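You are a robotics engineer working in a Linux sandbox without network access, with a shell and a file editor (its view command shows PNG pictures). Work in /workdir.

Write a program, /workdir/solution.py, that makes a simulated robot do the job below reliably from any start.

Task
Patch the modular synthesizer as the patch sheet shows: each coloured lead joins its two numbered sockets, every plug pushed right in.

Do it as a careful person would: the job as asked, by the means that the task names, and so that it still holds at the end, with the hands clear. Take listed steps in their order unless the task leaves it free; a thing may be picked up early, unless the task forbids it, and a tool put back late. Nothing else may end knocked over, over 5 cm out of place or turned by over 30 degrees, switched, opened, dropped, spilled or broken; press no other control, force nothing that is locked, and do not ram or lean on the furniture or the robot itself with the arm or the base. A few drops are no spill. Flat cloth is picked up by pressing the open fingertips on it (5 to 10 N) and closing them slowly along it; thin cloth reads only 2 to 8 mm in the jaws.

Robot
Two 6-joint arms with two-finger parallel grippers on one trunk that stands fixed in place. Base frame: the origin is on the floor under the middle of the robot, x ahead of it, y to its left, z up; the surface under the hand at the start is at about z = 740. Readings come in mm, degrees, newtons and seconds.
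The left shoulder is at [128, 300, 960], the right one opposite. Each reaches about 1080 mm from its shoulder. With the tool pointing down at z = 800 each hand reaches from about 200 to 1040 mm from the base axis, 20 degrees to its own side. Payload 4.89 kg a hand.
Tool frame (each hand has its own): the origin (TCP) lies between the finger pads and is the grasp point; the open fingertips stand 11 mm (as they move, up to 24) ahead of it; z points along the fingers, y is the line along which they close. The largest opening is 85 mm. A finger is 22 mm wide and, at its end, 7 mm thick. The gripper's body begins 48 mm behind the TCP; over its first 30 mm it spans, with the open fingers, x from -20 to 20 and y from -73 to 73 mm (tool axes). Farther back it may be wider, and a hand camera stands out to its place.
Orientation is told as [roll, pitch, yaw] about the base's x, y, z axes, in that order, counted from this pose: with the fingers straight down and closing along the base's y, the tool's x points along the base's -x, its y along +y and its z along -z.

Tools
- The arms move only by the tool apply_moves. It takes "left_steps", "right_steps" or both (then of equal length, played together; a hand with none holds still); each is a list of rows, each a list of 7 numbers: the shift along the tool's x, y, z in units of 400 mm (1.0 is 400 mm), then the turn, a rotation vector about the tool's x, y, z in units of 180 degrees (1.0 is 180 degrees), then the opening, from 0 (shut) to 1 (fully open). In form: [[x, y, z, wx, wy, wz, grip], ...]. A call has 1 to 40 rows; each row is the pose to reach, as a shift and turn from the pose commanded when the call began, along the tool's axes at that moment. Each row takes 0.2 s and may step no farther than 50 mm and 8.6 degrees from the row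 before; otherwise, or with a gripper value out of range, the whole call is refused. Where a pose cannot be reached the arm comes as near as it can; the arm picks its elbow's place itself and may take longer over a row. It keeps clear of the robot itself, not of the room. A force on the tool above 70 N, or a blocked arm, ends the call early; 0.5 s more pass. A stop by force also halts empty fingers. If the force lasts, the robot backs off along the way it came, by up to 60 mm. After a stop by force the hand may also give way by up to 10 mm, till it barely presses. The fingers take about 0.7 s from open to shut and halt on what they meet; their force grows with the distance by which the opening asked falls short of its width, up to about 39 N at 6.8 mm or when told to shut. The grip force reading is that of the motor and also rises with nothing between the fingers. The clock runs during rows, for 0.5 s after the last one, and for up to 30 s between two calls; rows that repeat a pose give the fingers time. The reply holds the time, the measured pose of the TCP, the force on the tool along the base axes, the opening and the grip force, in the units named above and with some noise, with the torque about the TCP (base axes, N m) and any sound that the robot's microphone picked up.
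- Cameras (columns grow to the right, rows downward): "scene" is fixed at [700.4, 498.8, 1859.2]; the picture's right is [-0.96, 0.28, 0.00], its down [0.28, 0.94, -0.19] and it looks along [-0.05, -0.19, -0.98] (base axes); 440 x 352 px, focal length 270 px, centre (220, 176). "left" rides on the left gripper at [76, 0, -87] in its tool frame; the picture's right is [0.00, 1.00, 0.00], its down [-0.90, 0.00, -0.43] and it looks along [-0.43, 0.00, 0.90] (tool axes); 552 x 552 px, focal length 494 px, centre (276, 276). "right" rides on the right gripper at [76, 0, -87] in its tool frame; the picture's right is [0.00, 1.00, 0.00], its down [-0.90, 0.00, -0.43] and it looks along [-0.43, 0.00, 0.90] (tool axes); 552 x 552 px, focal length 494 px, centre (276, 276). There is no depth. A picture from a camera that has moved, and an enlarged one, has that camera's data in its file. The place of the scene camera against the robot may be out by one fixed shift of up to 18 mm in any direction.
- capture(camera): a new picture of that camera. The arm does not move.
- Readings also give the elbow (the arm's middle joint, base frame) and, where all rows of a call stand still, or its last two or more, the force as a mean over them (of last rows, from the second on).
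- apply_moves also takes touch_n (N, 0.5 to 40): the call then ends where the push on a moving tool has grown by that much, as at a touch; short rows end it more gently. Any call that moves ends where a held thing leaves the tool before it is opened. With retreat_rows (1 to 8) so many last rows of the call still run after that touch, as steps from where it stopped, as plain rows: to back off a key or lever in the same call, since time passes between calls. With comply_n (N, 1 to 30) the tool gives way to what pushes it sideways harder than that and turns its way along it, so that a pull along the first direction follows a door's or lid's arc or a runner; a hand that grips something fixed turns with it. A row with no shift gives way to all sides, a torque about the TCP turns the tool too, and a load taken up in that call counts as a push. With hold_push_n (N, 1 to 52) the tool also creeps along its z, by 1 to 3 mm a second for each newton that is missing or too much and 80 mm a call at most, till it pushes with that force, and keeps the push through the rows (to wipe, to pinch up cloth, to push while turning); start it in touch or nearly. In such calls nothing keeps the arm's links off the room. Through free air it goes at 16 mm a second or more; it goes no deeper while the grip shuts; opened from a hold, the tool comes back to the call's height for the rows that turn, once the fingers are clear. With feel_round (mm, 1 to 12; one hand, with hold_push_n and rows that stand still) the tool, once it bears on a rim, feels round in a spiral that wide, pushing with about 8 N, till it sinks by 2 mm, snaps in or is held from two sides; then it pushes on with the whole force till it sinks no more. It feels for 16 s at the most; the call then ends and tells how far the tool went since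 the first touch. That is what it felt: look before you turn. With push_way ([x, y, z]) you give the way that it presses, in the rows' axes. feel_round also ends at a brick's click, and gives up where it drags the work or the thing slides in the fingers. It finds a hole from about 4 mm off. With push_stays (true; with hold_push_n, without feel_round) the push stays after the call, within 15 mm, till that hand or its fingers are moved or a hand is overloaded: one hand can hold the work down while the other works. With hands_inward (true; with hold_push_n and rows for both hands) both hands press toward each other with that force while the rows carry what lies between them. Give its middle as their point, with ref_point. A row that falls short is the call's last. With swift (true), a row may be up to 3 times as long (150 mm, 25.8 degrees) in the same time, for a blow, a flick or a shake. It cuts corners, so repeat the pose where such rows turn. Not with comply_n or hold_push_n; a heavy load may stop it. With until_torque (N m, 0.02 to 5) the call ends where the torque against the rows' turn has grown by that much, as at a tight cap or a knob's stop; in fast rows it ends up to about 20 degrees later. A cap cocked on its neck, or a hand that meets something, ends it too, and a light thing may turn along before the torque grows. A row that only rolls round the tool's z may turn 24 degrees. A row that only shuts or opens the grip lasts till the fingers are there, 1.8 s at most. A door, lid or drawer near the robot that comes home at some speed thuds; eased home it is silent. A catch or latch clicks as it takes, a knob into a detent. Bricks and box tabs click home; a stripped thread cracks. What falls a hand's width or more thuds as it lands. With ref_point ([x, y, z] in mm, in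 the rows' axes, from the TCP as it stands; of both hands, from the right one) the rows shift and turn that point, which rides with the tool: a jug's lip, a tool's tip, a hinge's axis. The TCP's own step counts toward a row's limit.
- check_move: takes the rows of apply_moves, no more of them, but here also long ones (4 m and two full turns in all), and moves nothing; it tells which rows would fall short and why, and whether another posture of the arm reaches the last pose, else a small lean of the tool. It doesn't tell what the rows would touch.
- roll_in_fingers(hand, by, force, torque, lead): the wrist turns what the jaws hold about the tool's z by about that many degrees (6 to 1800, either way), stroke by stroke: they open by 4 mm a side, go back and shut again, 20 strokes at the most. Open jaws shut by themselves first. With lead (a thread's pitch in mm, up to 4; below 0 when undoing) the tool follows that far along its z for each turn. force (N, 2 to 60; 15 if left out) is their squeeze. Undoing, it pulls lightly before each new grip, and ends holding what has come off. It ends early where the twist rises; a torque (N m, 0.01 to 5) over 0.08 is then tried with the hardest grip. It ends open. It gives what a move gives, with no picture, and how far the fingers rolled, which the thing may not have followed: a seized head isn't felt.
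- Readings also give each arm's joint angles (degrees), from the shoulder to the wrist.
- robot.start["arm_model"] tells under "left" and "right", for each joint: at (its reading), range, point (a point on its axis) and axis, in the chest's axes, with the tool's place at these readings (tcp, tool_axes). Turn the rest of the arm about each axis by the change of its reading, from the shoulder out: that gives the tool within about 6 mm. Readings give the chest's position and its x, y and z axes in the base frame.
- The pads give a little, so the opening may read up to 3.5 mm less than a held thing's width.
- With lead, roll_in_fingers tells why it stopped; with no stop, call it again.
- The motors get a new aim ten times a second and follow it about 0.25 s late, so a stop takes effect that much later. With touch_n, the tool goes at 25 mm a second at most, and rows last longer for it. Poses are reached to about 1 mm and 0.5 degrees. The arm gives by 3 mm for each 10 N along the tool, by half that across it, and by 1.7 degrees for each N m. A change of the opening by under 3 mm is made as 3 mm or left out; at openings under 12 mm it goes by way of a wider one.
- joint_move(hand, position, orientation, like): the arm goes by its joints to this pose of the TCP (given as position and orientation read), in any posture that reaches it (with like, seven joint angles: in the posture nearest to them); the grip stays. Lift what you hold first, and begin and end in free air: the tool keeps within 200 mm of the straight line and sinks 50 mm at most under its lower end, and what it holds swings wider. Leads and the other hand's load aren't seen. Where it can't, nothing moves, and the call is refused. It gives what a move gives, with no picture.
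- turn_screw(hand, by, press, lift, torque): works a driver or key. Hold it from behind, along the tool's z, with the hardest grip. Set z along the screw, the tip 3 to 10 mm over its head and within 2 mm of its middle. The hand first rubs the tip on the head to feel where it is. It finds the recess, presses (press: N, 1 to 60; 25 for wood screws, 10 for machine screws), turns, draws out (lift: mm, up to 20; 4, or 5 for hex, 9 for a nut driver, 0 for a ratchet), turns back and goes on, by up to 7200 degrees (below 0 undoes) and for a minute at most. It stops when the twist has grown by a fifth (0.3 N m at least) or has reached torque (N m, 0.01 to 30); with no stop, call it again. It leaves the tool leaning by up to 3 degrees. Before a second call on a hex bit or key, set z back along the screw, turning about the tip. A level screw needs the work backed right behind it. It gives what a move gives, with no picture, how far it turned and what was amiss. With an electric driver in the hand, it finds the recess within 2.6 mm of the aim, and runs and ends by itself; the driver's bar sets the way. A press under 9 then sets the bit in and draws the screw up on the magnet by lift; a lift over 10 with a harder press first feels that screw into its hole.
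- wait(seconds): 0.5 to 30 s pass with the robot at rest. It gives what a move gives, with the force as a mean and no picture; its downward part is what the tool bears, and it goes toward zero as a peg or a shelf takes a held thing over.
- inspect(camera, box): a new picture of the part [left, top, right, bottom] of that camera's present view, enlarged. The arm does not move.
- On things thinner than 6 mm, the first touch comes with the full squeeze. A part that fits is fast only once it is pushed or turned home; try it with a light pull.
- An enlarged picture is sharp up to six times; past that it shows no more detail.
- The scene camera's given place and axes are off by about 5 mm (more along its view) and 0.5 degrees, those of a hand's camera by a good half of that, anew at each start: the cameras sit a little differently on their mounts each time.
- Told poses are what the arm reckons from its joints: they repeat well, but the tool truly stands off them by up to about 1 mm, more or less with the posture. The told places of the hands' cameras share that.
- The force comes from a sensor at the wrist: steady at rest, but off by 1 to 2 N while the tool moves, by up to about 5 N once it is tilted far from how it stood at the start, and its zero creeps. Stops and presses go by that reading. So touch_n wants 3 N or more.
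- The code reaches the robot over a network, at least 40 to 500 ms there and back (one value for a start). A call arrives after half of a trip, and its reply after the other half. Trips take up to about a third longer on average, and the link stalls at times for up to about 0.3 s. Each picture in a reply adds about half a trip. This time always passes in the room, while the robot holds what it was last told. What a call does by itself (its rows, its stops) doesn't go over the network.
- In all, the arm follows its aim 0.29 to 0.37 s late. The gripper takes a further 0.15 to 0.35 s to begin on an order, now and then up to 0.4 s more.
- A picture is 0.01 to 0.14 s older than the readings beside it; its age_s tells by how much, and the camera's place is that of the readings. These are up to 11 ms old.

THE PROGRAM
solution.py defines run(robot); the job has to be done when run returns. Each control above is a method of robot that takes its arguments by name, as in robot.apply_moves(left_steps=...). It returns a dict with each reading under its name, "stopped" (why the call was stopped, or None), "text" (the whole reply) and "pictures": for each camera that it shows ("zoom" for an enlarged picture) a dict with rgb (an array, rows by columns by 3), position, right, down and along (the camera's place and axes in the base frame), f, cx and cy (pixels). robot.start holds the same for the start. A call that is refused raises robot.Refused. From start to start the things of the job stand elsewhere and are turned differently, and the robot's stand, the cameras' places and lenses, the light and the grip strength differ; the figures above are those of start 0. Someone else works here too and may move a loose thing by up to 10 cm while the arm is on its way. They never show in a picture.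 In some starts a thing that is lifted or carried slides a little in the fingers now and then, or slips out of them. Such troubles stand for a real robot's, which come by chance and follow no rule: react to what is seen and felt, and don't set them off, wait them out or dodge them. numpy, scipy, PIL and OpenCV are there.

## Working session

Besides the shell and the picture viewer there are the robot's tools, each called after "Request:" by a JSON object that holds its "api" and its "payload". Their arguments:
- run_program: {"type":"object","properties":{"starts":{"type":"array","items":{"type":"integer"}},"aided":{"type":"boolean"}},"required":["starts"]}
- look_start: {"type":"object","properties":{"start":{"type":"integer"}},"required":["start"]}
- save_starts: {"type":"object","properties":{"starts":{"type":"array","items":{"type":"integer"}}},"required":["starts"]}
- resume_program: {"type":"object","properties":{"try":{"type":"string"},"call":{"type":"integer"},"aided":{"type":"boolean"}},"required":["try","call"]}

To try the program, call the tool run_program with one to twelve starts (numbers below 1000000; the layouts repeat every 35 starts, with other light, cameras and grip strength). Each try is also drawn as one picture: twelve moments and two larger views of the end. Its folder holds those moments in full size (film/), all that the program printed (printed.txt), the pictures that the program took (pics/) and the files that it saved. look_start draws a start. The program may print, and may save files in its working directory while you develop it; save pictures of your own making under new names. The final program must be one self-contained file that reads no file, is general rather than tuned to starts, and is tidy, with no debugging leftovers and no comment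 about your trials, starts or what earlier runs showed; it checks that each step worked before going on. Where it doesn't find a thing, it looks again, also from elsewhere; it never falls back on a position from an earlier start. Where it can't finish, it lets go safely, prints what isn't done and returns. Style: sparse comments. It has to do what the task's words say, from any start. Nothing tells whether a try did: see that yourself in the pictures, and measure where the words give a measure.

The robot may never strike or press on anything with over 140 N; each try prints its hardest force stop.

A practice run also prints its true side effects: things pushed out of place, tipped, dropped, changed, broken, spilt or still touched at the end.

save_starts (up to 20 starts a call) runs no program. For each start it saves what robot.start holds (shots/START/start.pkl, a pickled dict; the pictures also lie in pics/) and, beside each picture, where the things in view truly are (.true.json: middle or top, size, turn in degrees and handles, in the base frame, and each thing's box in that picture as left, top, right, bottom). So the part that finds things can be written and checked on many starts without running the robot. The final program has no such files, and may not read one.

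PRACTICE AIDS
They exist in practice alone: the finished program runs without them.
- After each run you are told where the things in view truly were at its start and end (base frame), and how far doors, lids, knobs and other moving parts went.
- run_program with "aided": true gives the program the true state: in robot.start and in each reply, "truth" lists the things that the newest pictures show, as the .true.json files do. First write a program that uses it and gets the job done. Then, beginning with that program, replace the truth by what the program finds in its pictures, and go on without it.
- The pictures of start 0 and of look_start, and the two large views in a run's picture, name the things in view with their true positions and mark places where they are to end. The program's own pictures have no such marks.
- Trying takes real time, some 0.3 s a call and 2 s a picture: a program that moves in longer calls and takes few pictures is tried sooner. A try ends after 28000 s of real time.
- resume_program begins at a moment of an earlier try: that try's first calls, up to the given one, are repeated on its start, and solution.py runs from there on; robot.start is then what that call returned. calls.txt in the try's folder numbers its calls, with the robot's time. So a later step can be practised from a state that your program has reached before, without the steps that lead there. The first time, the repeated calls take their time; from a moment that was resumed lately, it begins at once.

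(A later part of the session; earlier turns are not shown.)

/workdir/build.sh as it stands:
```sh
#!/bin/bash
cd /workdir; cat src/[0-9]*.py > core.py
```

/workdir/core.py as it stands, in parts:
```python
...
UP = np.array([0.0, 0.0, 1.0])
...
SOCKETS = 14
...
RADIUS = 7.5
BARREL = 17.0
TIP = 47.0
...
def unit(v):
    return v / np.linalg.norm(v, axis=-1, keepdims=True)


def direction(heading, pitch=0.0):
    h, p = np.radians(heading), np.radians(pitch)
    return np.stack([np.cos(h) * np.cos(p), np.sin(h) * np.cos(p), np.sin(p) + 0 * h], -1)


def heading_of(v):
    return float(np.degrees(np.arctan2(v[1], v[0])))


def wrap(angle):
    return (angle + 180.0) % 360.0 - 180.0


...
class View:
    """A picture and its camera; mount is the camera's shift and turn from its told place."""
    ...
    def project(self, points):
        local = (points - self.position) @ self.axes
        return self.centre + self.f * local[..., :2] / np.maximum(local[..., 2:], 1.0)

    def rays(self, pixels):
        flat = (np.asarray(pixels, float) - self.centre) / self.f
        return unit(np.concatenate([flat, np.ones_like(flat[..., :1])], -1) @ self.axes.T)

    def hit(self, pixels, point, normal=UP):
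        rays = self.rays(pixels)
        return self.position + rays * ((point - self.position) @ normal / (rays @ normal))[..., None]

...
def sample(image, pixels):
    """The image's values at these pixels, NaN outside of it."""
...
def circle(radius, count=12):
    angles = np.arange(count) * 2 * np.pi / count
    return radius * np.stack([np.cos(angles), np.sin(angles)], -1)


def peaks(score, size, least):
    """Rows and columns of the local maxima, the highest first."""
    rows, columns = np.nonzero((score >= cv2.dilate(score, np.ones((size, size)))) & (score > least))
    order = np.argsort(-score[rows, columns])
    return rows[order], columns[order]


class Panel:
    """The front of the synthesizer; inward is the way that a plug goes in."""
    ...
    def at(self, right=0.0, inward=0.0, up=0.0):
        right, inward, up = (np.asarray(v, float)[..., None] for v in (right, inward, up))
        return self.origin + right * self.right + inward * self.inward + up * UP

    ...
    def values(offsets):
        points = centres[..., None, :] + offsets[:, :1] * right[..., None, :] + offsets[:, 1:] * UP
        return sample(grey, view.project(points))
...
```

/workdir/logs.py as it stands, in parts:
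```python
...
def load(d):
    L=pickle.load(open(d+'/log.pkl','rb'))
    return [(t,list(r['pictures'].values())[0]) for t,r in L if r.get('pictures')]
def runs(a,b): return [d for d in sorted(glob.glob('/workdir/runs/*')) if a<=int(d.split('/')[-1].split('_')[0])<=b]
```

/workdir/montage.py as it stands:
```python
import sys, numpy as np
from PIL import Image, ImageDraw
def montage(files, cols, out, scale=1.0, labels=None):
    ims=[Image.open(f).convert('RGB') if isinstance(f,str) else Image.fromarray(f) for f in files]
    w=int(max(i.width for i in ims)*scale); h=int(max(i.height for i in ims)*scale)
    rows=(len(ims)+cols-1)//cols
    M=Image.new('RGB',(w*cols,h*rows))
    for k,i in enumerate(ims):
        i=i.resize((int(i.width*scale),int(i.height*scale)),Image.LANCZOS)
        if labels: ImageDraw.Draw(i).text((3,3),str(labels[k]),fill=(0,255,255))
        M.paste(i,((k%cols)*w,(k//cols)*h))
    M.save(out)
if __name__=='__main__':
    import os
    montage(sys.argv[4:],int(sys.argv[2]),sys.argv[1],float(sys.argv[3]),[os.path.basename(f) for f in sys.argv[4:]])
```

View /workdir/view/a.png

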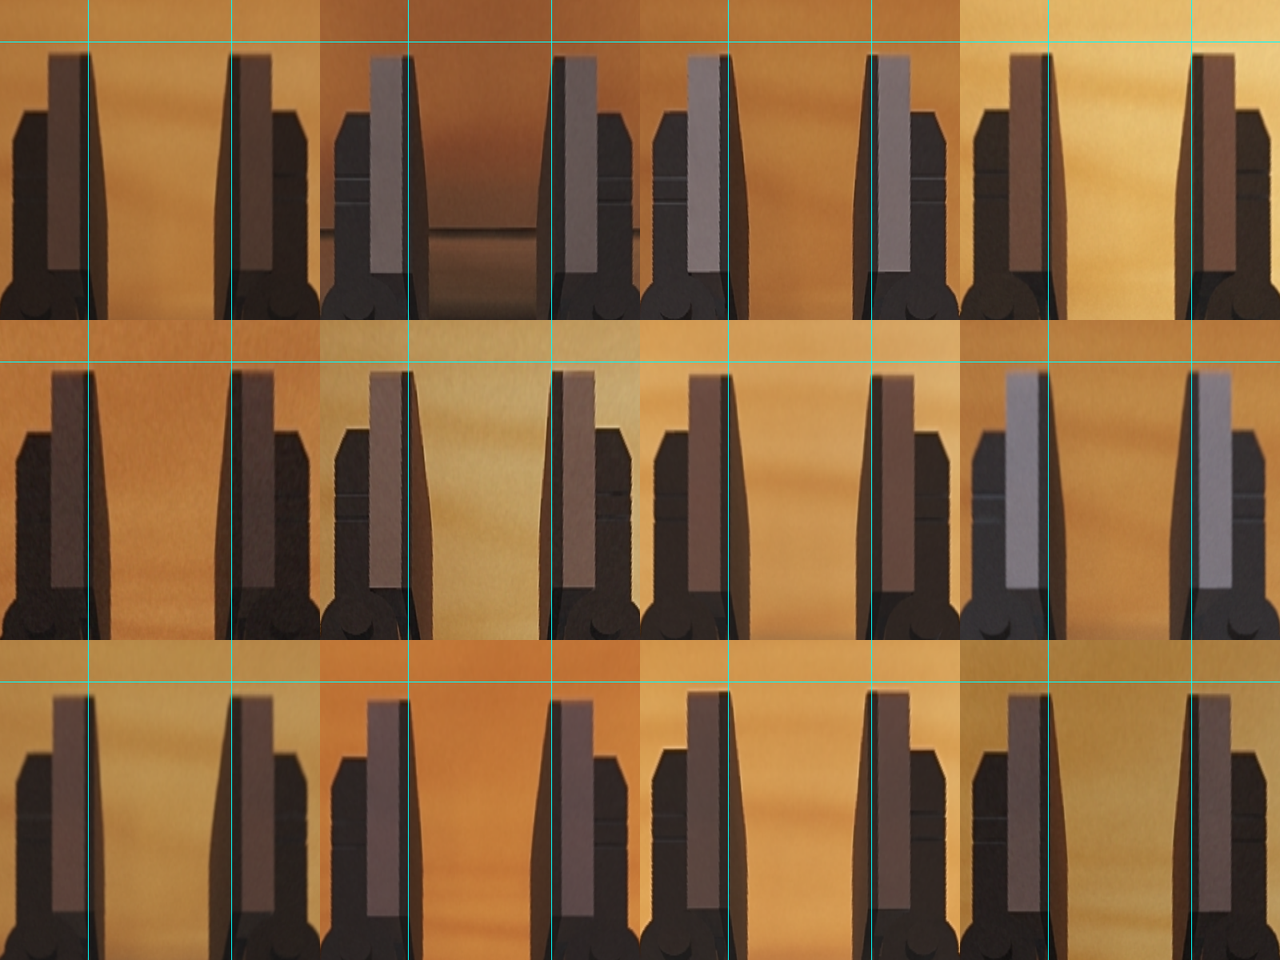

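```bash
cd /workdir; cat > src/30_plug.py <<'E'
COLOURS = {"red": 0.8, "yellow": 0.85, "green": 0.15, "blue": 0.1, "purple": 0.25, "white": None}


def likeness(logs, colour):
    """A value that is higher on this colour than on wood, felt, steel and the fingers."""
    r, g, b = logs[..., 0], logs[..., 1], logs[..., 2]
    if colour == "red":
        return r - np.maximum(g, b) - np.maximum(np.abs(g - b) - 0.3, 0)
    if colour == "yellow":
        return g - b - 2 * np.maximum(np.abs(r - g - 0.13) - 0.15, 0)
    if colour == "green":
        return g - np.maximum(r, b)
    if colour == "blue":
        return b - np.maximum(r, g)
    if colour == "purple":
        return np.minimum(r, b) - g
    return np.minimum(g, b)


def name_colour(logs):
    excess = {c: likeness(logs, c) - least for c, least in COLOURS.items() if least is not None}
    best = max(excess, key=excess.get)
    return best if excess[best] > 0 else "white"


class Plug:
    """The middle of a plug's barrel and the way to its tip."""

    def __init__(self, centre, axis, score=0.0):
        self.centre, self.axis, self.score = np.array(centre, float), unit(np.array(axis, float)), score
        self.heading = heading_of(self.axis)
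        self.pitch = float(np.degrees(np.arcsin(self.axis[2])))
        self.tip = self.centre + TIP * self.axis


def outline(view, centres, axes):
    """Pixels on the outline of each barrel, and their outward normals for a step of 1 mm."""
    eye = unit(view.position - centres)
    lean = (eye * axes).sum(-1, keepdims=True)
    side = unit(np.cross(axes, eye))
    ahead = unit(axes - lean * eye)
    bulge = -np.sign(lean) * unit(eye - lean * axes)
    points, normals = [], []
    for sign, along in itertools.product((-1, 1), np.linspace(-14, 14, 8)):
        points.append(along * axes + sign * (RADIUS - 0.1) * side)
        normals.append(sign * side)
    for end, angles in ((1, np.linspace(25, 155, 12)), (-1, np.r_[20:56:7, 125:161:7])):
        for angle in np.radians(angles):
            rim = np.cos(angle) * side + end * np.sin(angle) * bulge
            points.append(end * BARREL * axes + (RADIUS - 0.3) * rim)
            normals.append(unit(np.cos(angle) * np.abs(lean) * side + end * np.sin(angle) * ahead))
    points = centres[:, None] + np.stack(points, 1)
    pixels = view.project(points)
    return pixels, view.project(points + np.stack(normals, 1)) - pixels


def outline_score(view, image, centres, axes, width):
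    pixels, normals = outline(view, centres, axes)
    step = sample(image, pixels - width * normals) - sample(image, pixels + width * normals)
    return np.nan_to_num(np.tanh(step / 0.35)).mean(1)


def fit_plug(views, colour, place, spread, penalty=None):
    """The plug whose outline fits all views best; place turns rows of parameters into poses."""
    images = [likeness(view.logs(), colour) for view in views]
    random = np.random.default_rng(0)
    mean, cover = np.zeros(len(spread)), np.diag(np.square(spread))
    for width in (2.0, 2.0, 1.6, 1.3, 1.0, 0.8, 0.6, 0.5, 0.4, 0.4, 0.4, 0.4):
        tries = random.multivariate_normal(mean, cover, 700)
        centres, axes = place(tries)
        scores = np.mean([outline_score(v, i, centres, axes, max(width, 0.9 * distance / v.f))
                          for v, i in zip(views, images)
                          for distance in [np.linalg.norm(centres[0] - v.position)]], 0)
        scores -= 0.004 * np.square(tries / spread).sum(1) if penalty is None else penalty(tries)
        best = tries[np.argsort(-scores)[:35]]
        mean, cover = best.mean(0), 1.5 * np.cov(best.T) + np.diag(np.square(spread)) * 1e-4
    centres, axes = place(mean[None])
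    score = min(outline_score(v, i, centres, axes, 1.2)[0] for v, i in zip(views, images))
    return Plug(centres[0], axes[0], float(score))


def fit_lying(views, colour, guess, spread=(3.0, 3.0, 5.0, 0.01, 0.01)):
    """Refits a plug's x, y, heading, height and pitch."""
    def place(x):
        return guess.centre + x[:, [0, 1, 3]], direction(guess.heading + x[:, 2], guess.pitch + x[:, 4])
    return fit_plug(views, colour, place, np.array(spread))


def along_plug(view, image, plug, start, stop, offsets=(-1.5, 0.0, 1.5)):
    side = unit(np.cross(plug.axis, view.position - plug.centre))
    points = plug.centre + np.linspace(start, stop, 9)[:, None, None] * plug.axis
    return sample(image, view.project(points + np.array(offsets)[:, None] * side))


def find_plugs(view, colour, middle, half, hidden=()):
    """The plugs of a colour that lie within half of middle; hidden lists bodies to leave out."""
    logs = view.logs()
    image = likeness(logs, colour)
    masked = image.copy()
    for corners in hidden:
        cv2.fillConvexPoly(masked, cv2.convexHull(view.project(corners).clip(-9e3, 9e3).astype(np.int32)), np.nan)
    steps = np.arange(-half, half + 1.0)
    ground = middle + np.stack(np.broadcast_arrays(steps[None, :], steps[:, None], 0.0), -1)
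    plan = sample(masked, view.project(ground))
    unseen = np.isnan(plan)
    if unseen.all():
        return []
    plan[unseen] = 9.0
    plan -= cv2.morphologyEx(plan, cv2.MORPH_OPEN, cv2.getStructuringElement(cv2.MORPH_ELLIPSE, (31, 31)))
    plan[unseen] = 0.0
    plan = cv2.erode(cv2.medianBlur(plan, 5), cv2.getStructuringElement(cv2.MORPH_ELLIPSE, (9, 9)))
    headings = np.arange(0, 180, 7.5)
    bars = []
    for heading in headings:
        bar = np.zeros((31, 31), np.float32)
        reach = 13 * direction(heading)[:2]
        cv2.line(bar, *(tuple(np.round(15 + s * reach).astype(int)) for s in (-1, 1)), 1.0, 3)
        bars.append(cv2.filter2D(plan, -1, bar / bar.sum()))
    found = []
    for row, column in list(zip(*peaks(np.max(bars, 0), 21, 0.15)))[:8]:
        heading = headings[np.argmax([bar[row, column] for bar in bars])]
        plug = fit_lying([view], colour, Plug(ground[row, column], direction(heading)), (3, 3, 8, 0.01, 0.01))
        ends = [np.nanmedian(np.r_[along_plug(view, image, plug, 22 * s, 30 * s).ravel(), -9.0]) for s in (-1, 1)]
        if ends[1] > ends[0]:
            plug = fit_lying([view], colour, Plug(plug.centre, -plug.axis), (1.5, 1.5, 3, 0.01, 0.01))
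        body = along_plug(view, logs, plug, -12, 12, (-4.0, -2.0, 0.0, 2.0, 4.0)).reshape(-1, 3)
        if (plug.score > 0.35 and not np.isnan(body).any() and name_colour(np.median(body, 0)) == colour
                and all(np.linalg.norm(plug.centre - other.centre) > 12 for other in found)):
            found.append(plug)
    return sorted(found, key=lambda plug: -plug.score)


E
cat > src/25_sheet.py <<'E'
def read_sheet(view):
    """The two socket numbers of each colour, from the sheet's row of dots; None if it is not plain."""
    logs = view.logs()
    grey = logs.mean(2)
    grid = np.stack(np.meshgrid(*(np.arange(n) + 0.5 for n in grey.shape[::-1])), -1)
    rings = []
    for radius in view.f * np.array([0.006, 0.0072, 0.0085, 0.0095, 0.0105, 0.0118, 0.0133, 0.015]):
        edges = [sample(grey, grid + (radius + 0.0045 * view.f) * way) - sample(grey, grid + radius * way)
                 for way in circle(1.0, 16)]
        rings.append(np.sort(np.nan_to_num(edges), 0)[3])
    rows, columns = peaks(np.max(rings, 0), int(0.025 * view.f) | 1, 0.04)
    dots = grid[rows, columns][:120]
    for a, b in itertools.combinations(dots, 2):
        step = np.linalg.norm(b - a) / (SOCKETS - 1)
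        if not 0.028 * view.f < step < 0.08 * view.f:
            continue
        if (view.rays(b) - view.rays(a)) @ np.cross(view.axes[:, 2], UP) < 0:
            a, b = b, a
        way = unit(b - a)
        along, across = (dots - a) @ way / step, (dots - a) @ [-way[1], way[0]] / step
        on_row = (np.abs(across) < 0.15) & (along > -1.4) & (along < SOCKETS + 0.4)
        if on_row.sum() != SOCKETS or np.abs(np.diff(np.sort(along[on_row])) - 1).max() > 0.25:
            continue
        row = dots[on_row][np.argsort(along[on_row])]
        inks = np.median(sample(logs, row[:, None] + circle(0.07 * step, 8)), 1)
        paper = np.percentile(sample(logs, row[:, None] + circle(0.4 * step, 16)), 70, axis=1)
        patches = {}
        for number, ink in enumerate(inks - paper, 1):
            colour = name_colour(ink)
            if colour != "white" or ink.mean() > -0.4:
                patches.setdefault(colour, []).append(number)
        if len(patches) > 1 and all(len(numbers) == 2 for numbers in patches.values()):
            return patches
    return None


E
./build.sh; cat > t_plug.py <<'E'
from core import *; from logs import *; import time, json, sys
from montage import montage
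np.set_printoptions(precision=2,suppress=True,linewidth=200)
cal=pickle.load(open('cal8.pkl','rb'))
def box(panel): return np.array([panel.at(a,b,c) for a in (-290,290) for b in (-3,150) for c in (-47,90)])
for d in runs(8,8):
    P=load(d); m,o,h=cal[d]; panel=Panel(o,h); s=int(d.split('start')[1])
    T=[x for x in json.load(open(f'shots/{s}/pics/000_scene.true.json'))['things'] if 'plug' in x['name']]
    out=[]
    for i in (0,1,6,12):
        v=View(P[i][1],m); mid=v.hit(v.centre-[0,100],UP*753.5)
        for c in COLOURS:
            t=time.time()
            for p in find_plugs(v,c,mid,300,[box(panel)]):
                cen=p.centre+9*p.axis
                e=min([(np.linalg.norm(cen[:2]-x['centre'][:2]),wrap(p.heading-x['yaw']-90)) for x in T if c in x['name']] or [(-1,wrap(p.heading+45))])
                body=np.median(along_plug(v,v.logs(),p,-12,12).reshape(-1,3),0)
                out.append(f'{i}{c[0]}:{e[0]:.1f},{e[1]:.0f},s{p.score:.2f},l{likeness(body,c):.1f}')
    print(s,' '.join(out),round(time.time()-t,2))
E
python3 t_plug.py
```

```text
1 0r:1.4,1,s0.82,l1.2 0r:1.5,3,s0.80,l1.2 0y:-1.0,-1,s0.80,l1.3 0y:-1.0,-0,s0.78,l1.3 0g:1.4,1,s0.73,l0.5 0g:1.9,1,s0.70,l0.5 0w:769.2,74,s0.74,l4.7 0w:609.3,172,s0.71,l4.6 0w:709.2,93,s0.59,l4.6 0w:563.4,171,s0.58,l4.7 0w:726.9,2,s0.50,l4.9 0w:732.2,-128,s0.49,l4.7 0w:682.9,78,s0.48,l4.8 0w:790.9,-92,s0.43,l5.0 1y:-1.0,-1,s0.82,l1.3 1y:-1.0,-1,s0.81,l1.3 1g:1.2,1,s0.78,l0.5 1g:1.5,1,s0.76,l0.5 1b:2.4,0,s0.90,l0.6 1b:2.1,1,s0.90,l0.6 1w:543.3,-3,s0.65,l4.5 1w:574.3,175,s0.58,l4.6 1w:655.9,-92,s0.53,l4.7 1w:616.1,152,s0.47,l4.6 1w:555.2,-11,s0.45,l4.6 1w:621.4,171,s0.41,l4.7 1w:656.9,-169,s0.39,l4.7 1w:580.5,172,s0.36,l4.6 6b:0.8,0,s0.94,l0.5 6b:0.2,1,s0.94,l0.5 6p:0.1,0,s0.91,l0.6 6p:0.2,0,s0.91,l0.6 6w:1.1,0,s0.90,l5.1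 6w:17.0,-179,s0.76,l5.0 6w:198.3,145,s0.36,l3.9 12r:0.3,-0,s0.98,l1.2 12y:-1.0,-3,s0.97,l1.0 12y:-1.0,-2,s0.97,l0.9 12g:0.2,-0,s0.93,l0.7 12g:0.5,-0,s0.92,l0.7 12w:570.1,86,s0.50,l4.3 12w:773.7,176,s0.47,l4.8 12w:743.6,174,s0.39,l4.8 12w:863.6,37,s0.36,l4.2 0.63
13 0y:-1.0,2,s0.84,l1.3 0y:-1.0,1,s0.82,l1.3 0g:3.0,3,s0.75,l0.6 0g:20.0,53,s0.36,l0.2 0w:757.2,63,s0.60,l5.5 0w:709.5,52,s0.58,l5.4 0w:708.0,-109,s0.57,l5.4 0w:746.1,-176,s0.56,l5.0 0w:795.0,-91,s0.51,l5.0 0w:576.6,87,s0.50,l4.6 0w:668.1,-171,s0.49,l4.8 0w:823.1,7,s0.41,l5.1 1y:-1.0,-2,s0.87,l1.3 1y:-1.0,2,s0.86,l1.3 1b:3.4,-0,s0.86,l0.6 1b:39.5,170,s0.46,l0.5 1w:474.3,-87,s0.66,l4.8 1w:586.5,177,s0.58,l4.5 1w:630.4,85,s0.54,l4.6 1w:569.7,174,s0.49,l4.5 1w:640.6,-167,s0.47,l4.7 1w:603.3,-176,s0.43,l4.7 1w:355.9,95,s0.36,l4.4 6r:893.5,-178,s0.51,l0.9 6r:909.6,-178,s0.49,l0.9 6p:18.2,179,s0.64,l0.6 6p:18.5,179,s0.63,l0.5 6w:17.9,180,s0.69,l4.7 6w:17.4,180,s0.68,l4.6 6w:260.6,147,s0.44,l4.1 6w:45.3,90,s0.40,l4.0 12w:570.7,175,s0.47,l4.4 12w:822.3,-141,s0.44,l4.4 12w:672.8,-93,s0.39,l4.9 0.71
16 0y:-1.0,2,s0.86,l1.3 0y:-1.0,3,s0.83,l1.2 0g:29.1,-175,s0.64,l0.6 0w:749.0,71,s0.95,l5.4 0w:560.4,83,s0.63,l4.9 0w:672.7,49,s0.61,l5.4 0w:745.9,80,s0.58,l5.4 0w:668.0,-111,s0.54,l5.4 0w:634.4,96,s0.51,l5.3 0w:605.7,-85,s0.39,l5.3 0w:462.0,85,s0.37,l5.0 1y:-1.0,-175,s0.83,l1.3 1b:3.0,-0,s0.93,l0.6 1b:2.7,-0,s0.92,l0.5 1w:458.3,-91,s0.67,l5.1 1w:555.3,-3,s0.53,l4.3 1w:591.8,82,s0.49,l5.0 1w:547.9,169,s0.39,l4.2 1w:549.9,-1,s0.38,l4.3 6b:1.2,0,s0.95,l0.5 6b:1.3,0,s0.95,l0.6 6p:0.4,1,s0.92,l0.5 6p:0.5,0,s0.91,l0.5 6w:0.3,0,s0.96,l4.9 6w:0.7,0,s0.93,l5.0 6w:188.5,141,s0.48,l4.3 6w:175.2,-173,s0.40,l4.2 6w:163.0,-91,s0.38,l4.1 12r:1.3,-0,s0.98,l1.1 12y:-1.0,-1,s0.95,l1.1 12y:-1.0,-1,s0.93,l1.0 12g:1.2,0,s0.96,l0.4 12g:0.7,0,s0.94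,l0.4 12w:860.2,36,s0.46,l4.8 12w:557.4,-177,s0.45,l4.1 12w:776.9,176,s0.43,l4.8 12w:751.2,-1,s0.42,l4.7 12w:590.3,86,s0.35,l4.1 0.62
18 0r:2.6,-4,s0.66,l1.1 0y:-1.0,1,s0.62,l1.3 0y:-1.0,5,s0.61,l1.2 0g:0.6,2,s0.56,l0.6 0g:0.6,2,s0.52,l0.6 0w:559.6,-1,s0.68,l5.1 0w:735.2,77,s0.62,l5.2 0w:622.8,-175,s0.62,l5.1 0w:616.3,-106,s0.57,l5.3 0w:637.5,-120,s0.55,l5.3 0w:673.2,66,s0.47,l5.2 0w:706.2,102,s0.42,l5.2 0w:709.4,101,s0.40,l5.2 1y:-1.0,4,s0.72,l1.4 1b:1.3,1,s0.87,l0.6 1b:1.1,1,s0.86,l0.6 1p:1.1,0,s0.85,l0.8 1p:0.5,-0,s0.85,l0.8 1w:1.0,0,s0.92,l5.2 1w:554.8,-4,s0.62,l5.0 1w:580.9,-168,s0.61,l5.1 1w:550.0,177,s0.60,l5.0 1w:192.2,172,s0.46,l4.4 1w:181.6,172,s0.41,l4.4 1w:564.3,85,s0.35,l4.8 6b:0.6,-0,s0.89,l0.6 6p:0.5,-0,s0.88,l0.7 6p:0.6,-1,s0.86,l0.7 6w:1.4,1,s0.92,l5.1 6w:1.3,1,s0.92,l5.1 6w:135.4,179,s0.52,l4.4 6w:167.6,88,s0.46,l4.4 6w:105.3,0,s0.36,l4.5 12r:0.5,0,s0.92,l1.2 12g:0.3,-0,s0.88,l0.7 12g:0.3,0,s0.88,l0.7 12w:663.8,-106,s0.59,l5.1 12w:705.2,-96,s0.59,l5.2 12w:553.3,-3,s0.51,l4.5 12w:553.4,177,s0.51,l4.7 12w:750.5,-172,s0.46,l5.2 0.68
20 0y:3.0,3,s0.61,l0.9 0y:2.8,4,s0.61,l0.9 0w:646.4,-177,s0.57,l4.8 0w:579.5,-109,s0.50,l4.3 0w:695.4,-89,s0.48,l4.7 0w:563.4,4,s0.46,l4.5 0w:552.9,-107,s0.44,l4.3 0w:594.4,-176,s0.44,l4.4 0w:725.0,5,s0.40,l4.7 0w:590.4,1,s0.38,l4.6 1b:1.8,-0,s0.93,l0.6 1b:1.4,-0,s0.93,l0.6 1p:1.5,-0,s0.87,l0.7 1p:0.9,-1,s0.87,l0.7 1w:0.5,-2,s0.90,l5.0 1w:32.1,-91,s0.46,l4.2 1w:111.8,88,s0.37,l4.1 6b:0.8,-0,s0.95,l0.5 6b:1.1,-0,s0.94,l0.5 6p:0.6,-0,s0.91,l0.6 6p:1.0,-0,s0.91,l0.6 6w:1.0,-0,s0.93,l5.0 6w:0.5,0,s0.92,l5.0 6w:69.2,-94,s0.42,l4.2 6w:126.9,141,s0.41,l3.9 12r:-1.0,3,s0.97,l1.2 12r:-1.0,4,s0.97,l1.2 12y:0.8,-1,s0.95,l1.0 12y:0.4,-1,s0.94,l1.1 12g:-1.0,3,s0.93,l0.5 12g:-1.0,3,s0.92,l0.5 12w:792.8,-177,s0.52,l4.4 12w:843.0,38,s0.46,l4.1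 12w:688.4,-1,s0.44,l4.6 12w:572.2,1,s0.38,l4.4 12w:728.2,171,s0.36,l4.6 0.71
22 0r:1.1,-1,s0.71,l1.2 0y:-1.0,-0,s0.75,l1.3 0y:-1.0,-2,s0.75,l1.3 0g:0.8,1,s0.65,l0.6 0g:2.1,3,s0.61,l0.6 0b:0.3,0,s0.95,l0.7 0w:552.1,-0,s0.61,l5.0 0w:574.4,9,s0.56,l4.9 0w:612.8,-177,s0.55,l4.9 0w:646.4,-177,s0.55,l5.1 0w:720.3,180,s0.52,l5.2 0w:590.9,-7,s0.51,l5.0 0w:585.1,64,s0.38,l5.2 1b:1.2,0,s0.92,l0.6 1b:0.7,1,s0.91,l0.6 1p:0.9,-0,s0.88,l0.7 1p:1.3,-0,s0.87,l0.7 1w:0.8,1,s0.95,l4.9 1w:1.3,1,s0.95,l5.0 1w:530.5,85,s0.38,l4.9 6b:0.8,0,s0.94,l0.6 6p:0.6,0,s0.90,l0.7 6p:0.4,1,s0.89,l0.7 6w:0.6,1,s0.97,l5.0 6w:1.0,1,s0.95,l5.0 6w:135.1,-179,s0.48,l4.4 6w:196.3,144,s0.47,l4.1 6w:167.9,84,s0.44,l4.5 12r:0.4,0,s0.94,l1.1 12g:0.2,0,s0.93,l0.5 12g:0.4,0,s0.92,l0.6 12w:544.5,173,s0.58,l4.7 12w:734.0,-156,s0.46,l5.1 12w:819.5,-143,s0.45,l4.5 12w:733.8,-125,s0.44,l5.2 0.65
24 0r:1.5,2,s0.78,l1.2 0r:2.5,5,s0.74,l1.1 0y:-1.0,2,s0.77,l1.3 0y:-1.0,2,s0.76,l1.3 0g:0.3,2,s0.67,l0.6 0g:0.3,3,s0.66,l0.6 0w:568.8,3,s0.63,l4.9 0w:537.5,-179,s0.62,l5.0 0w:633.8,-100,s0.62,l5.0 0w:725.2,13,s0.56,l5.0 0w:677.9,65,s0.55,l4.8 0w:705.5,-172,s0.52,l5.1 0w:752.9,92,s0.47,l4.8 0w:704.6,71,s0.44,l4.8 1y:-1.0,0,s0.83,l1.3 1y:-1.0,1,s0.82,l1.3 1g:0.7,2,s0.76,l0.5 1b:1.0,0,s0.91,l0.5 1b:1.7,0,s0.89,l0.5 1p:1.6,-0,s0.86,l0.8 1p:1.0,-0,s0.86,l0.7 1w:576.2,-177,s0.73,l4.7 1w:542.5,-179,s0.60,l4.8 1w:527.6,-177,s0.52,l4.5 1w:603.6,-177,s0.46,l4.8 1w:561.8,-170,s0.42,l4.8 1w:640.4,-138,s0.39,l5.0 1w:548.3,-88,s0.37,l4.5 1w:607.8,-85,s0.35,l4.7 6r:864.1,177,s0.55,l0.9 6r:877.9,177,s0.53,l0.9 6p:0.2,-0,s0.91,l0.7 6p:0.3,-0,s0.90,l0.7 6w:0.1,-0,s0.93,l5.1 6w:0.8,0,s0.92,l5.1 6w:25.4,180,s0.41,l4.2 6w:89.7,-7,s0.40,l4.4 12y:-1.0,-1,s0.98,l1.0 12y:-1.0,0,s0.97,l1.3 12g:0.3,1,s0.92,l0.7 12g:0.5,1,s0.92,l0.7 12w:531.0,180,s0.59,l4.8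 12w:599.8,-99,s0.55,l5.0 12w:641.6,-89,s0.55,l5.0 12w:678.4,-148,s0.43,l5.0 12w:690.4,173,s0.40,l5.0 0.66
3 0r:3.8,2,s0.79,l1.1 0y:-1.0,-3,s0.81,l1.3 0y:-1.0,-3,s0.81,l1.3 0g:2.9,3,s0.74,l0.6 0g:3.6,1,s0.73,l0.5 0w:754.0,76,s0.94,l5.4 0w:750.5,66,s0.66,l5.4 0w:705.1,-107,s0.58,l5.4 0w:635.0,90,s0.54,l4.6 0w:673.4,101,s0.54,l5.3 0w:641.0,-83,s0.51,l5.3 0w:713.4,52,s0.50,l5.3 0w:494.3,88,s0.40,l5.0 1y:-1.0,-3,s0.86,l1.3 1y:-1.0,-3,s0.85,l1.3 1g:2.2,2,s0.82,l0.5 1b:2.2,-0,s0.87,l0.6 1b:4.0,0,s0.83,l0.6 1p:24.8,-177,s0.54,l0.6 1w:452.1,-84,s0.66,l5.1 1w:616.9,85,s0.63,l4.9 1w:589.1,-90,s0.52,l4.6 1w:619.2,-91,s0.52,l4.6 1w:363.2,-90,s0.50,l4.7 1w:443.8,92,s0.44,l4.6 1w:545.0,89,s0.39,l5.0 6b:1.0,1,s0.94,l0.5 6p:0.5,1,s0.93,l0.6 6p:1.2,0,s0.90,l0.5 6w:18.6,-180,s0.89,l4.8 6w:18.6,-180,s0.87,l4.9 6w:182.9,144,s0.47,l4.1 6w:43.0,92,s0.43,l4.0 12r:1.7,0,s0.97,l1.2 12y:-1.0,-6,s0.94,l1.0 12y:-1.0,175,s0.84,l1.0 12g:0.4,1,s0.93,l0.5 12g:0.7,1,s0.93,l0.6 12w:873.8,29,s0.42,l4.7 0.64
30 0y:-1.0,2,s0.84,l1.2 0y:-1.0,2,s0.81,l1.2 0g:2.7,2,s0.72,l0.5 0g:3.4,2,s0.70,l0.5 0w:751.9,84,s0.76,l4.6 0w:556.2,5,s0.57,l4.6 0w:593.8,-179,s0.53,l4.6 0w:743.4,-91,s0.50,l4.6 0w:673.8,-115,s0.48,l4.5 0w:796.5,69,s0.45,l4.9 0w:624.6,-164,s0.42,l4.6 0w:588.5,-173,s0.41,l4.7 1y:-1.0,0,s0.87,l1.3 1y:-1.0,2,s0.87,l1.2 1g:25.8,177,s0.61,l0.6 1b:3.0,1,s0.90,l0.6 1b:1.5,-0,s0.90,l0.6 1w:594.7,-178,s0.61,l4.6 1w:559.2,4,s0.51,l4.6 1w:554.2,-176,s0.47,l4.6 1w:630.0,-177,s0.42,l4.7 1w:290.8,88,s0.41,l4.4 1w:588.9,-175,s0.35,l4.7 6b:0.8,-0,s0.94,l0.6 6b:0.1,-0,s0.94,l0.6 6p:0.8,-0,s0.94,l0.7 6p:0.4,-0,s0.93,l0.7 6w:1.0,0,s0.93,l5.0 6w:17.9,-180,s0.82,l5.0 6w:222.1,144,s0.41,l4.0 12r:0.8,0,s0.98,l1.1 12y:-1.0,0,s0.98,l1.0 12y:-1.0,0,s0.98,l1.1 12g:0.3,0,s0.92,l0.6 12g:0.9,0,s0.92,l0.6 12w:681.4,14,s0.40,l4.7 12w:719.8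,-179,s0.38,l4.8 12w:881.6,48,s0.38,l4.2 0.81
5 0r:1.8,2,s0.84,l1.2 0r:1.5,2,s0.82,l1.2 0y:-1.0,2,s0.83,l1.2 0y:-1.0,1,s0.83,l1.2 0g:1.4,3,s0.76,l0.5 0g:1.7,4,s0.74,l0.5 0w:744.0,175,s0.54,l4.8 0w:579.6,-102,s0.54,l5.0 0w:546.0,8,s0.53,l4.2 0w:737.9,6,s0.49,l4.5 0w:712.3,-172,s0.47,l4.6 0w:635.5,-165,s0.40,l4.3 0w:565.6,96,s0.40,l5.1 1y:-1.0,2,s0.90,l1.2 1b:2.2,0,s0.94,l0.4 1b:1.7,0,s0.92,l0.4 1w:544.1,-4,s0.43,l4.3 1w:540.7,-173,s0.38,l4.3 1w:548.1,-85,s0.36,l4.2 6b:0.9,0,s0.96,l0.5 6b:1.5,0,s0.95,l0.4 6p:1.1,1,s0.90,l0.5 6p:0.8,0,s0.90,l0.4 6w:0.4,1,s0.92,l4.8 6w:19.0,-179,s0.84,l4.8 6w:190.1,145,s0.46,l4.0 6w:158.7,156,s0.43,l4.0 12r:1.0,1,s0.98,l1.1 12r:1.1,1,s0.98,l1.1 12y:-1.0,-1,s0.98,l1.1 12y:-1.0,-1,s0.97,l1.1 12g:0.7,0,s0.95,l0.5 12g:0.9,0,s0.94,l0.4 12w:772.1,-177,s0.56,l4.6 12w:553.3,5,s0.45,l4.1 12w:854.6,47,s0.45,l4.4 12w:740.1,-177,s0.38,l4.8 12w:706.5,11,s0.37,l4.8 12w:664.4,2,s0.37,l4.7 0.71
7 0r:1.5,0,s0.82,l1.1 0r:1.9,3,s0.80,l1.1 0y:-1.0,6,s0.79,l1.3 0y:-1.0,5,s0.79,l1.2 0g:1.9,1,s0.70,l0.5 0g:1.7,1,s0.68,l0.5 0w:564.5,1,s0.63,l4.7 0w:537.3,180,s0.57,l4.8 0w:703.4,-175,s0.52,l4.9 0w:623.5,-167,s0.47,l4.9 0w:613.6,66,s0.44,l4.6 0w:601.2,-167,s0.43,l4.8 0w:729.2,12,s0.43,l4.8 1y:-1.0,5,s0.87,l1.2 1b:1.7,1,s0.92,l0.5 1b:1.9,1,s0.92,l0.5 1p:1.5,0,s0.86,l0.7 1p:1.4,0,s0.85,l0.6 1w:1.3,1,s0.71,l5.3 1w:531.6,180,s0.64,l4.8 1w:541.3,-179,s0.61,l4.8 1w:538.7,177,s0.58,l4.8 1w:514.9,87,s0.49,l4.6 1w:564.9,-179,s0.38,l4.9 6r:890.5,5,s0.62,l0.9 6r:876.3,4,s0.62,l0.9 6p:0.6,0,s0.93,l0.6 6p:0.5,1,s0.92,l0.6 6w:0.4,1,s0.89,l5.1 6w:0.9,1,s0.87,l5.1 6w:267.4,-32,s0.48,l4.1 12y:-1.0,1,s0.98,l1.1 12y:-1.0,2,s0.98,l1.2 12g:0.9,0,s0.93,l0.6 12g:0.9,0,s0.92,l0.6 12w:534.5,178,s0.53,l4.5 12w:655.3,1,s0.45,l4.8 12w:691.9,161,s0.39,l4.9 0.62
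9 0r:4.9,2,s0.82,l1.1 0r:28.1,174,s0.58,l1.0 0y:-1.0,3,s0.89,l1.3 0y:-1.0,4,s0.87,l1.4 0g:4.1,1,s0.75,l0.5 0g:4.4,2,s0.71,l0.5 0w:566.4,-177,s0.67,l4.9 0w:651.7,-100,s0.67,l5.1 0w:741.2,85,s0.65,l5.1 0w:756.7,89,s0.55,l5.1 0w:677.0,-99,s0.53,l5.1 0w:704.4,95,s0.51,l5.1 0w:789.9,-87,s0.48,l5.1 0w:716.3,-87,s0.42,l5.1 1y:-1.0,3,s0.92,l1.3 1y:-1.0,3,s0.91,l1.3 1g:3.0,1,s0.84,l0.5 1b:2.5,0,s0.95,l0.5 1b:2.6,1,s0.94,l0.5 1w:567.4,-180,s0.57,l4.9 1w:555.4,-177,s0.52,l4.7 1w:594.1,179,s0.50,l4.7 1w:580.8,96,s0.42,l4.6 1w:630.7,-175,s0.40,l5.0 1w:589.0,-174,s0.38,l5.0 6b:1.8,0,s0.96,l0.5 6b:1.5,0,s0.96,l0.4 6p:1.1,0,s0.92,l0.5 6p:0.8,1,s0.91,l0.4 6w:1.2,1,s0.93,l4.8 6w:0.4,1,s0.90,l4.9 6w:141.3,145,s0.47,l4.0 6w:98.1,2,s0.38,l4.2 6w:34.1,-100,s0.36,l4.1 12r:2.2,1,s0.96,l1.0 12y:-1.0,2,s0.98,l0.7 12g:1.6,1,s0.93,l0.4 12g:2.0,1,s0.91,l0.4 12w:627.2,-97,s0.51,l4.9 12w:838.1,42,s0.46,l4.5 12w:754.5,-178,s0.40,l5.0 12w:591.4,-148,s0.40,l4.8 12w:570.9,-177,s0.36,l4.8 0.61
```

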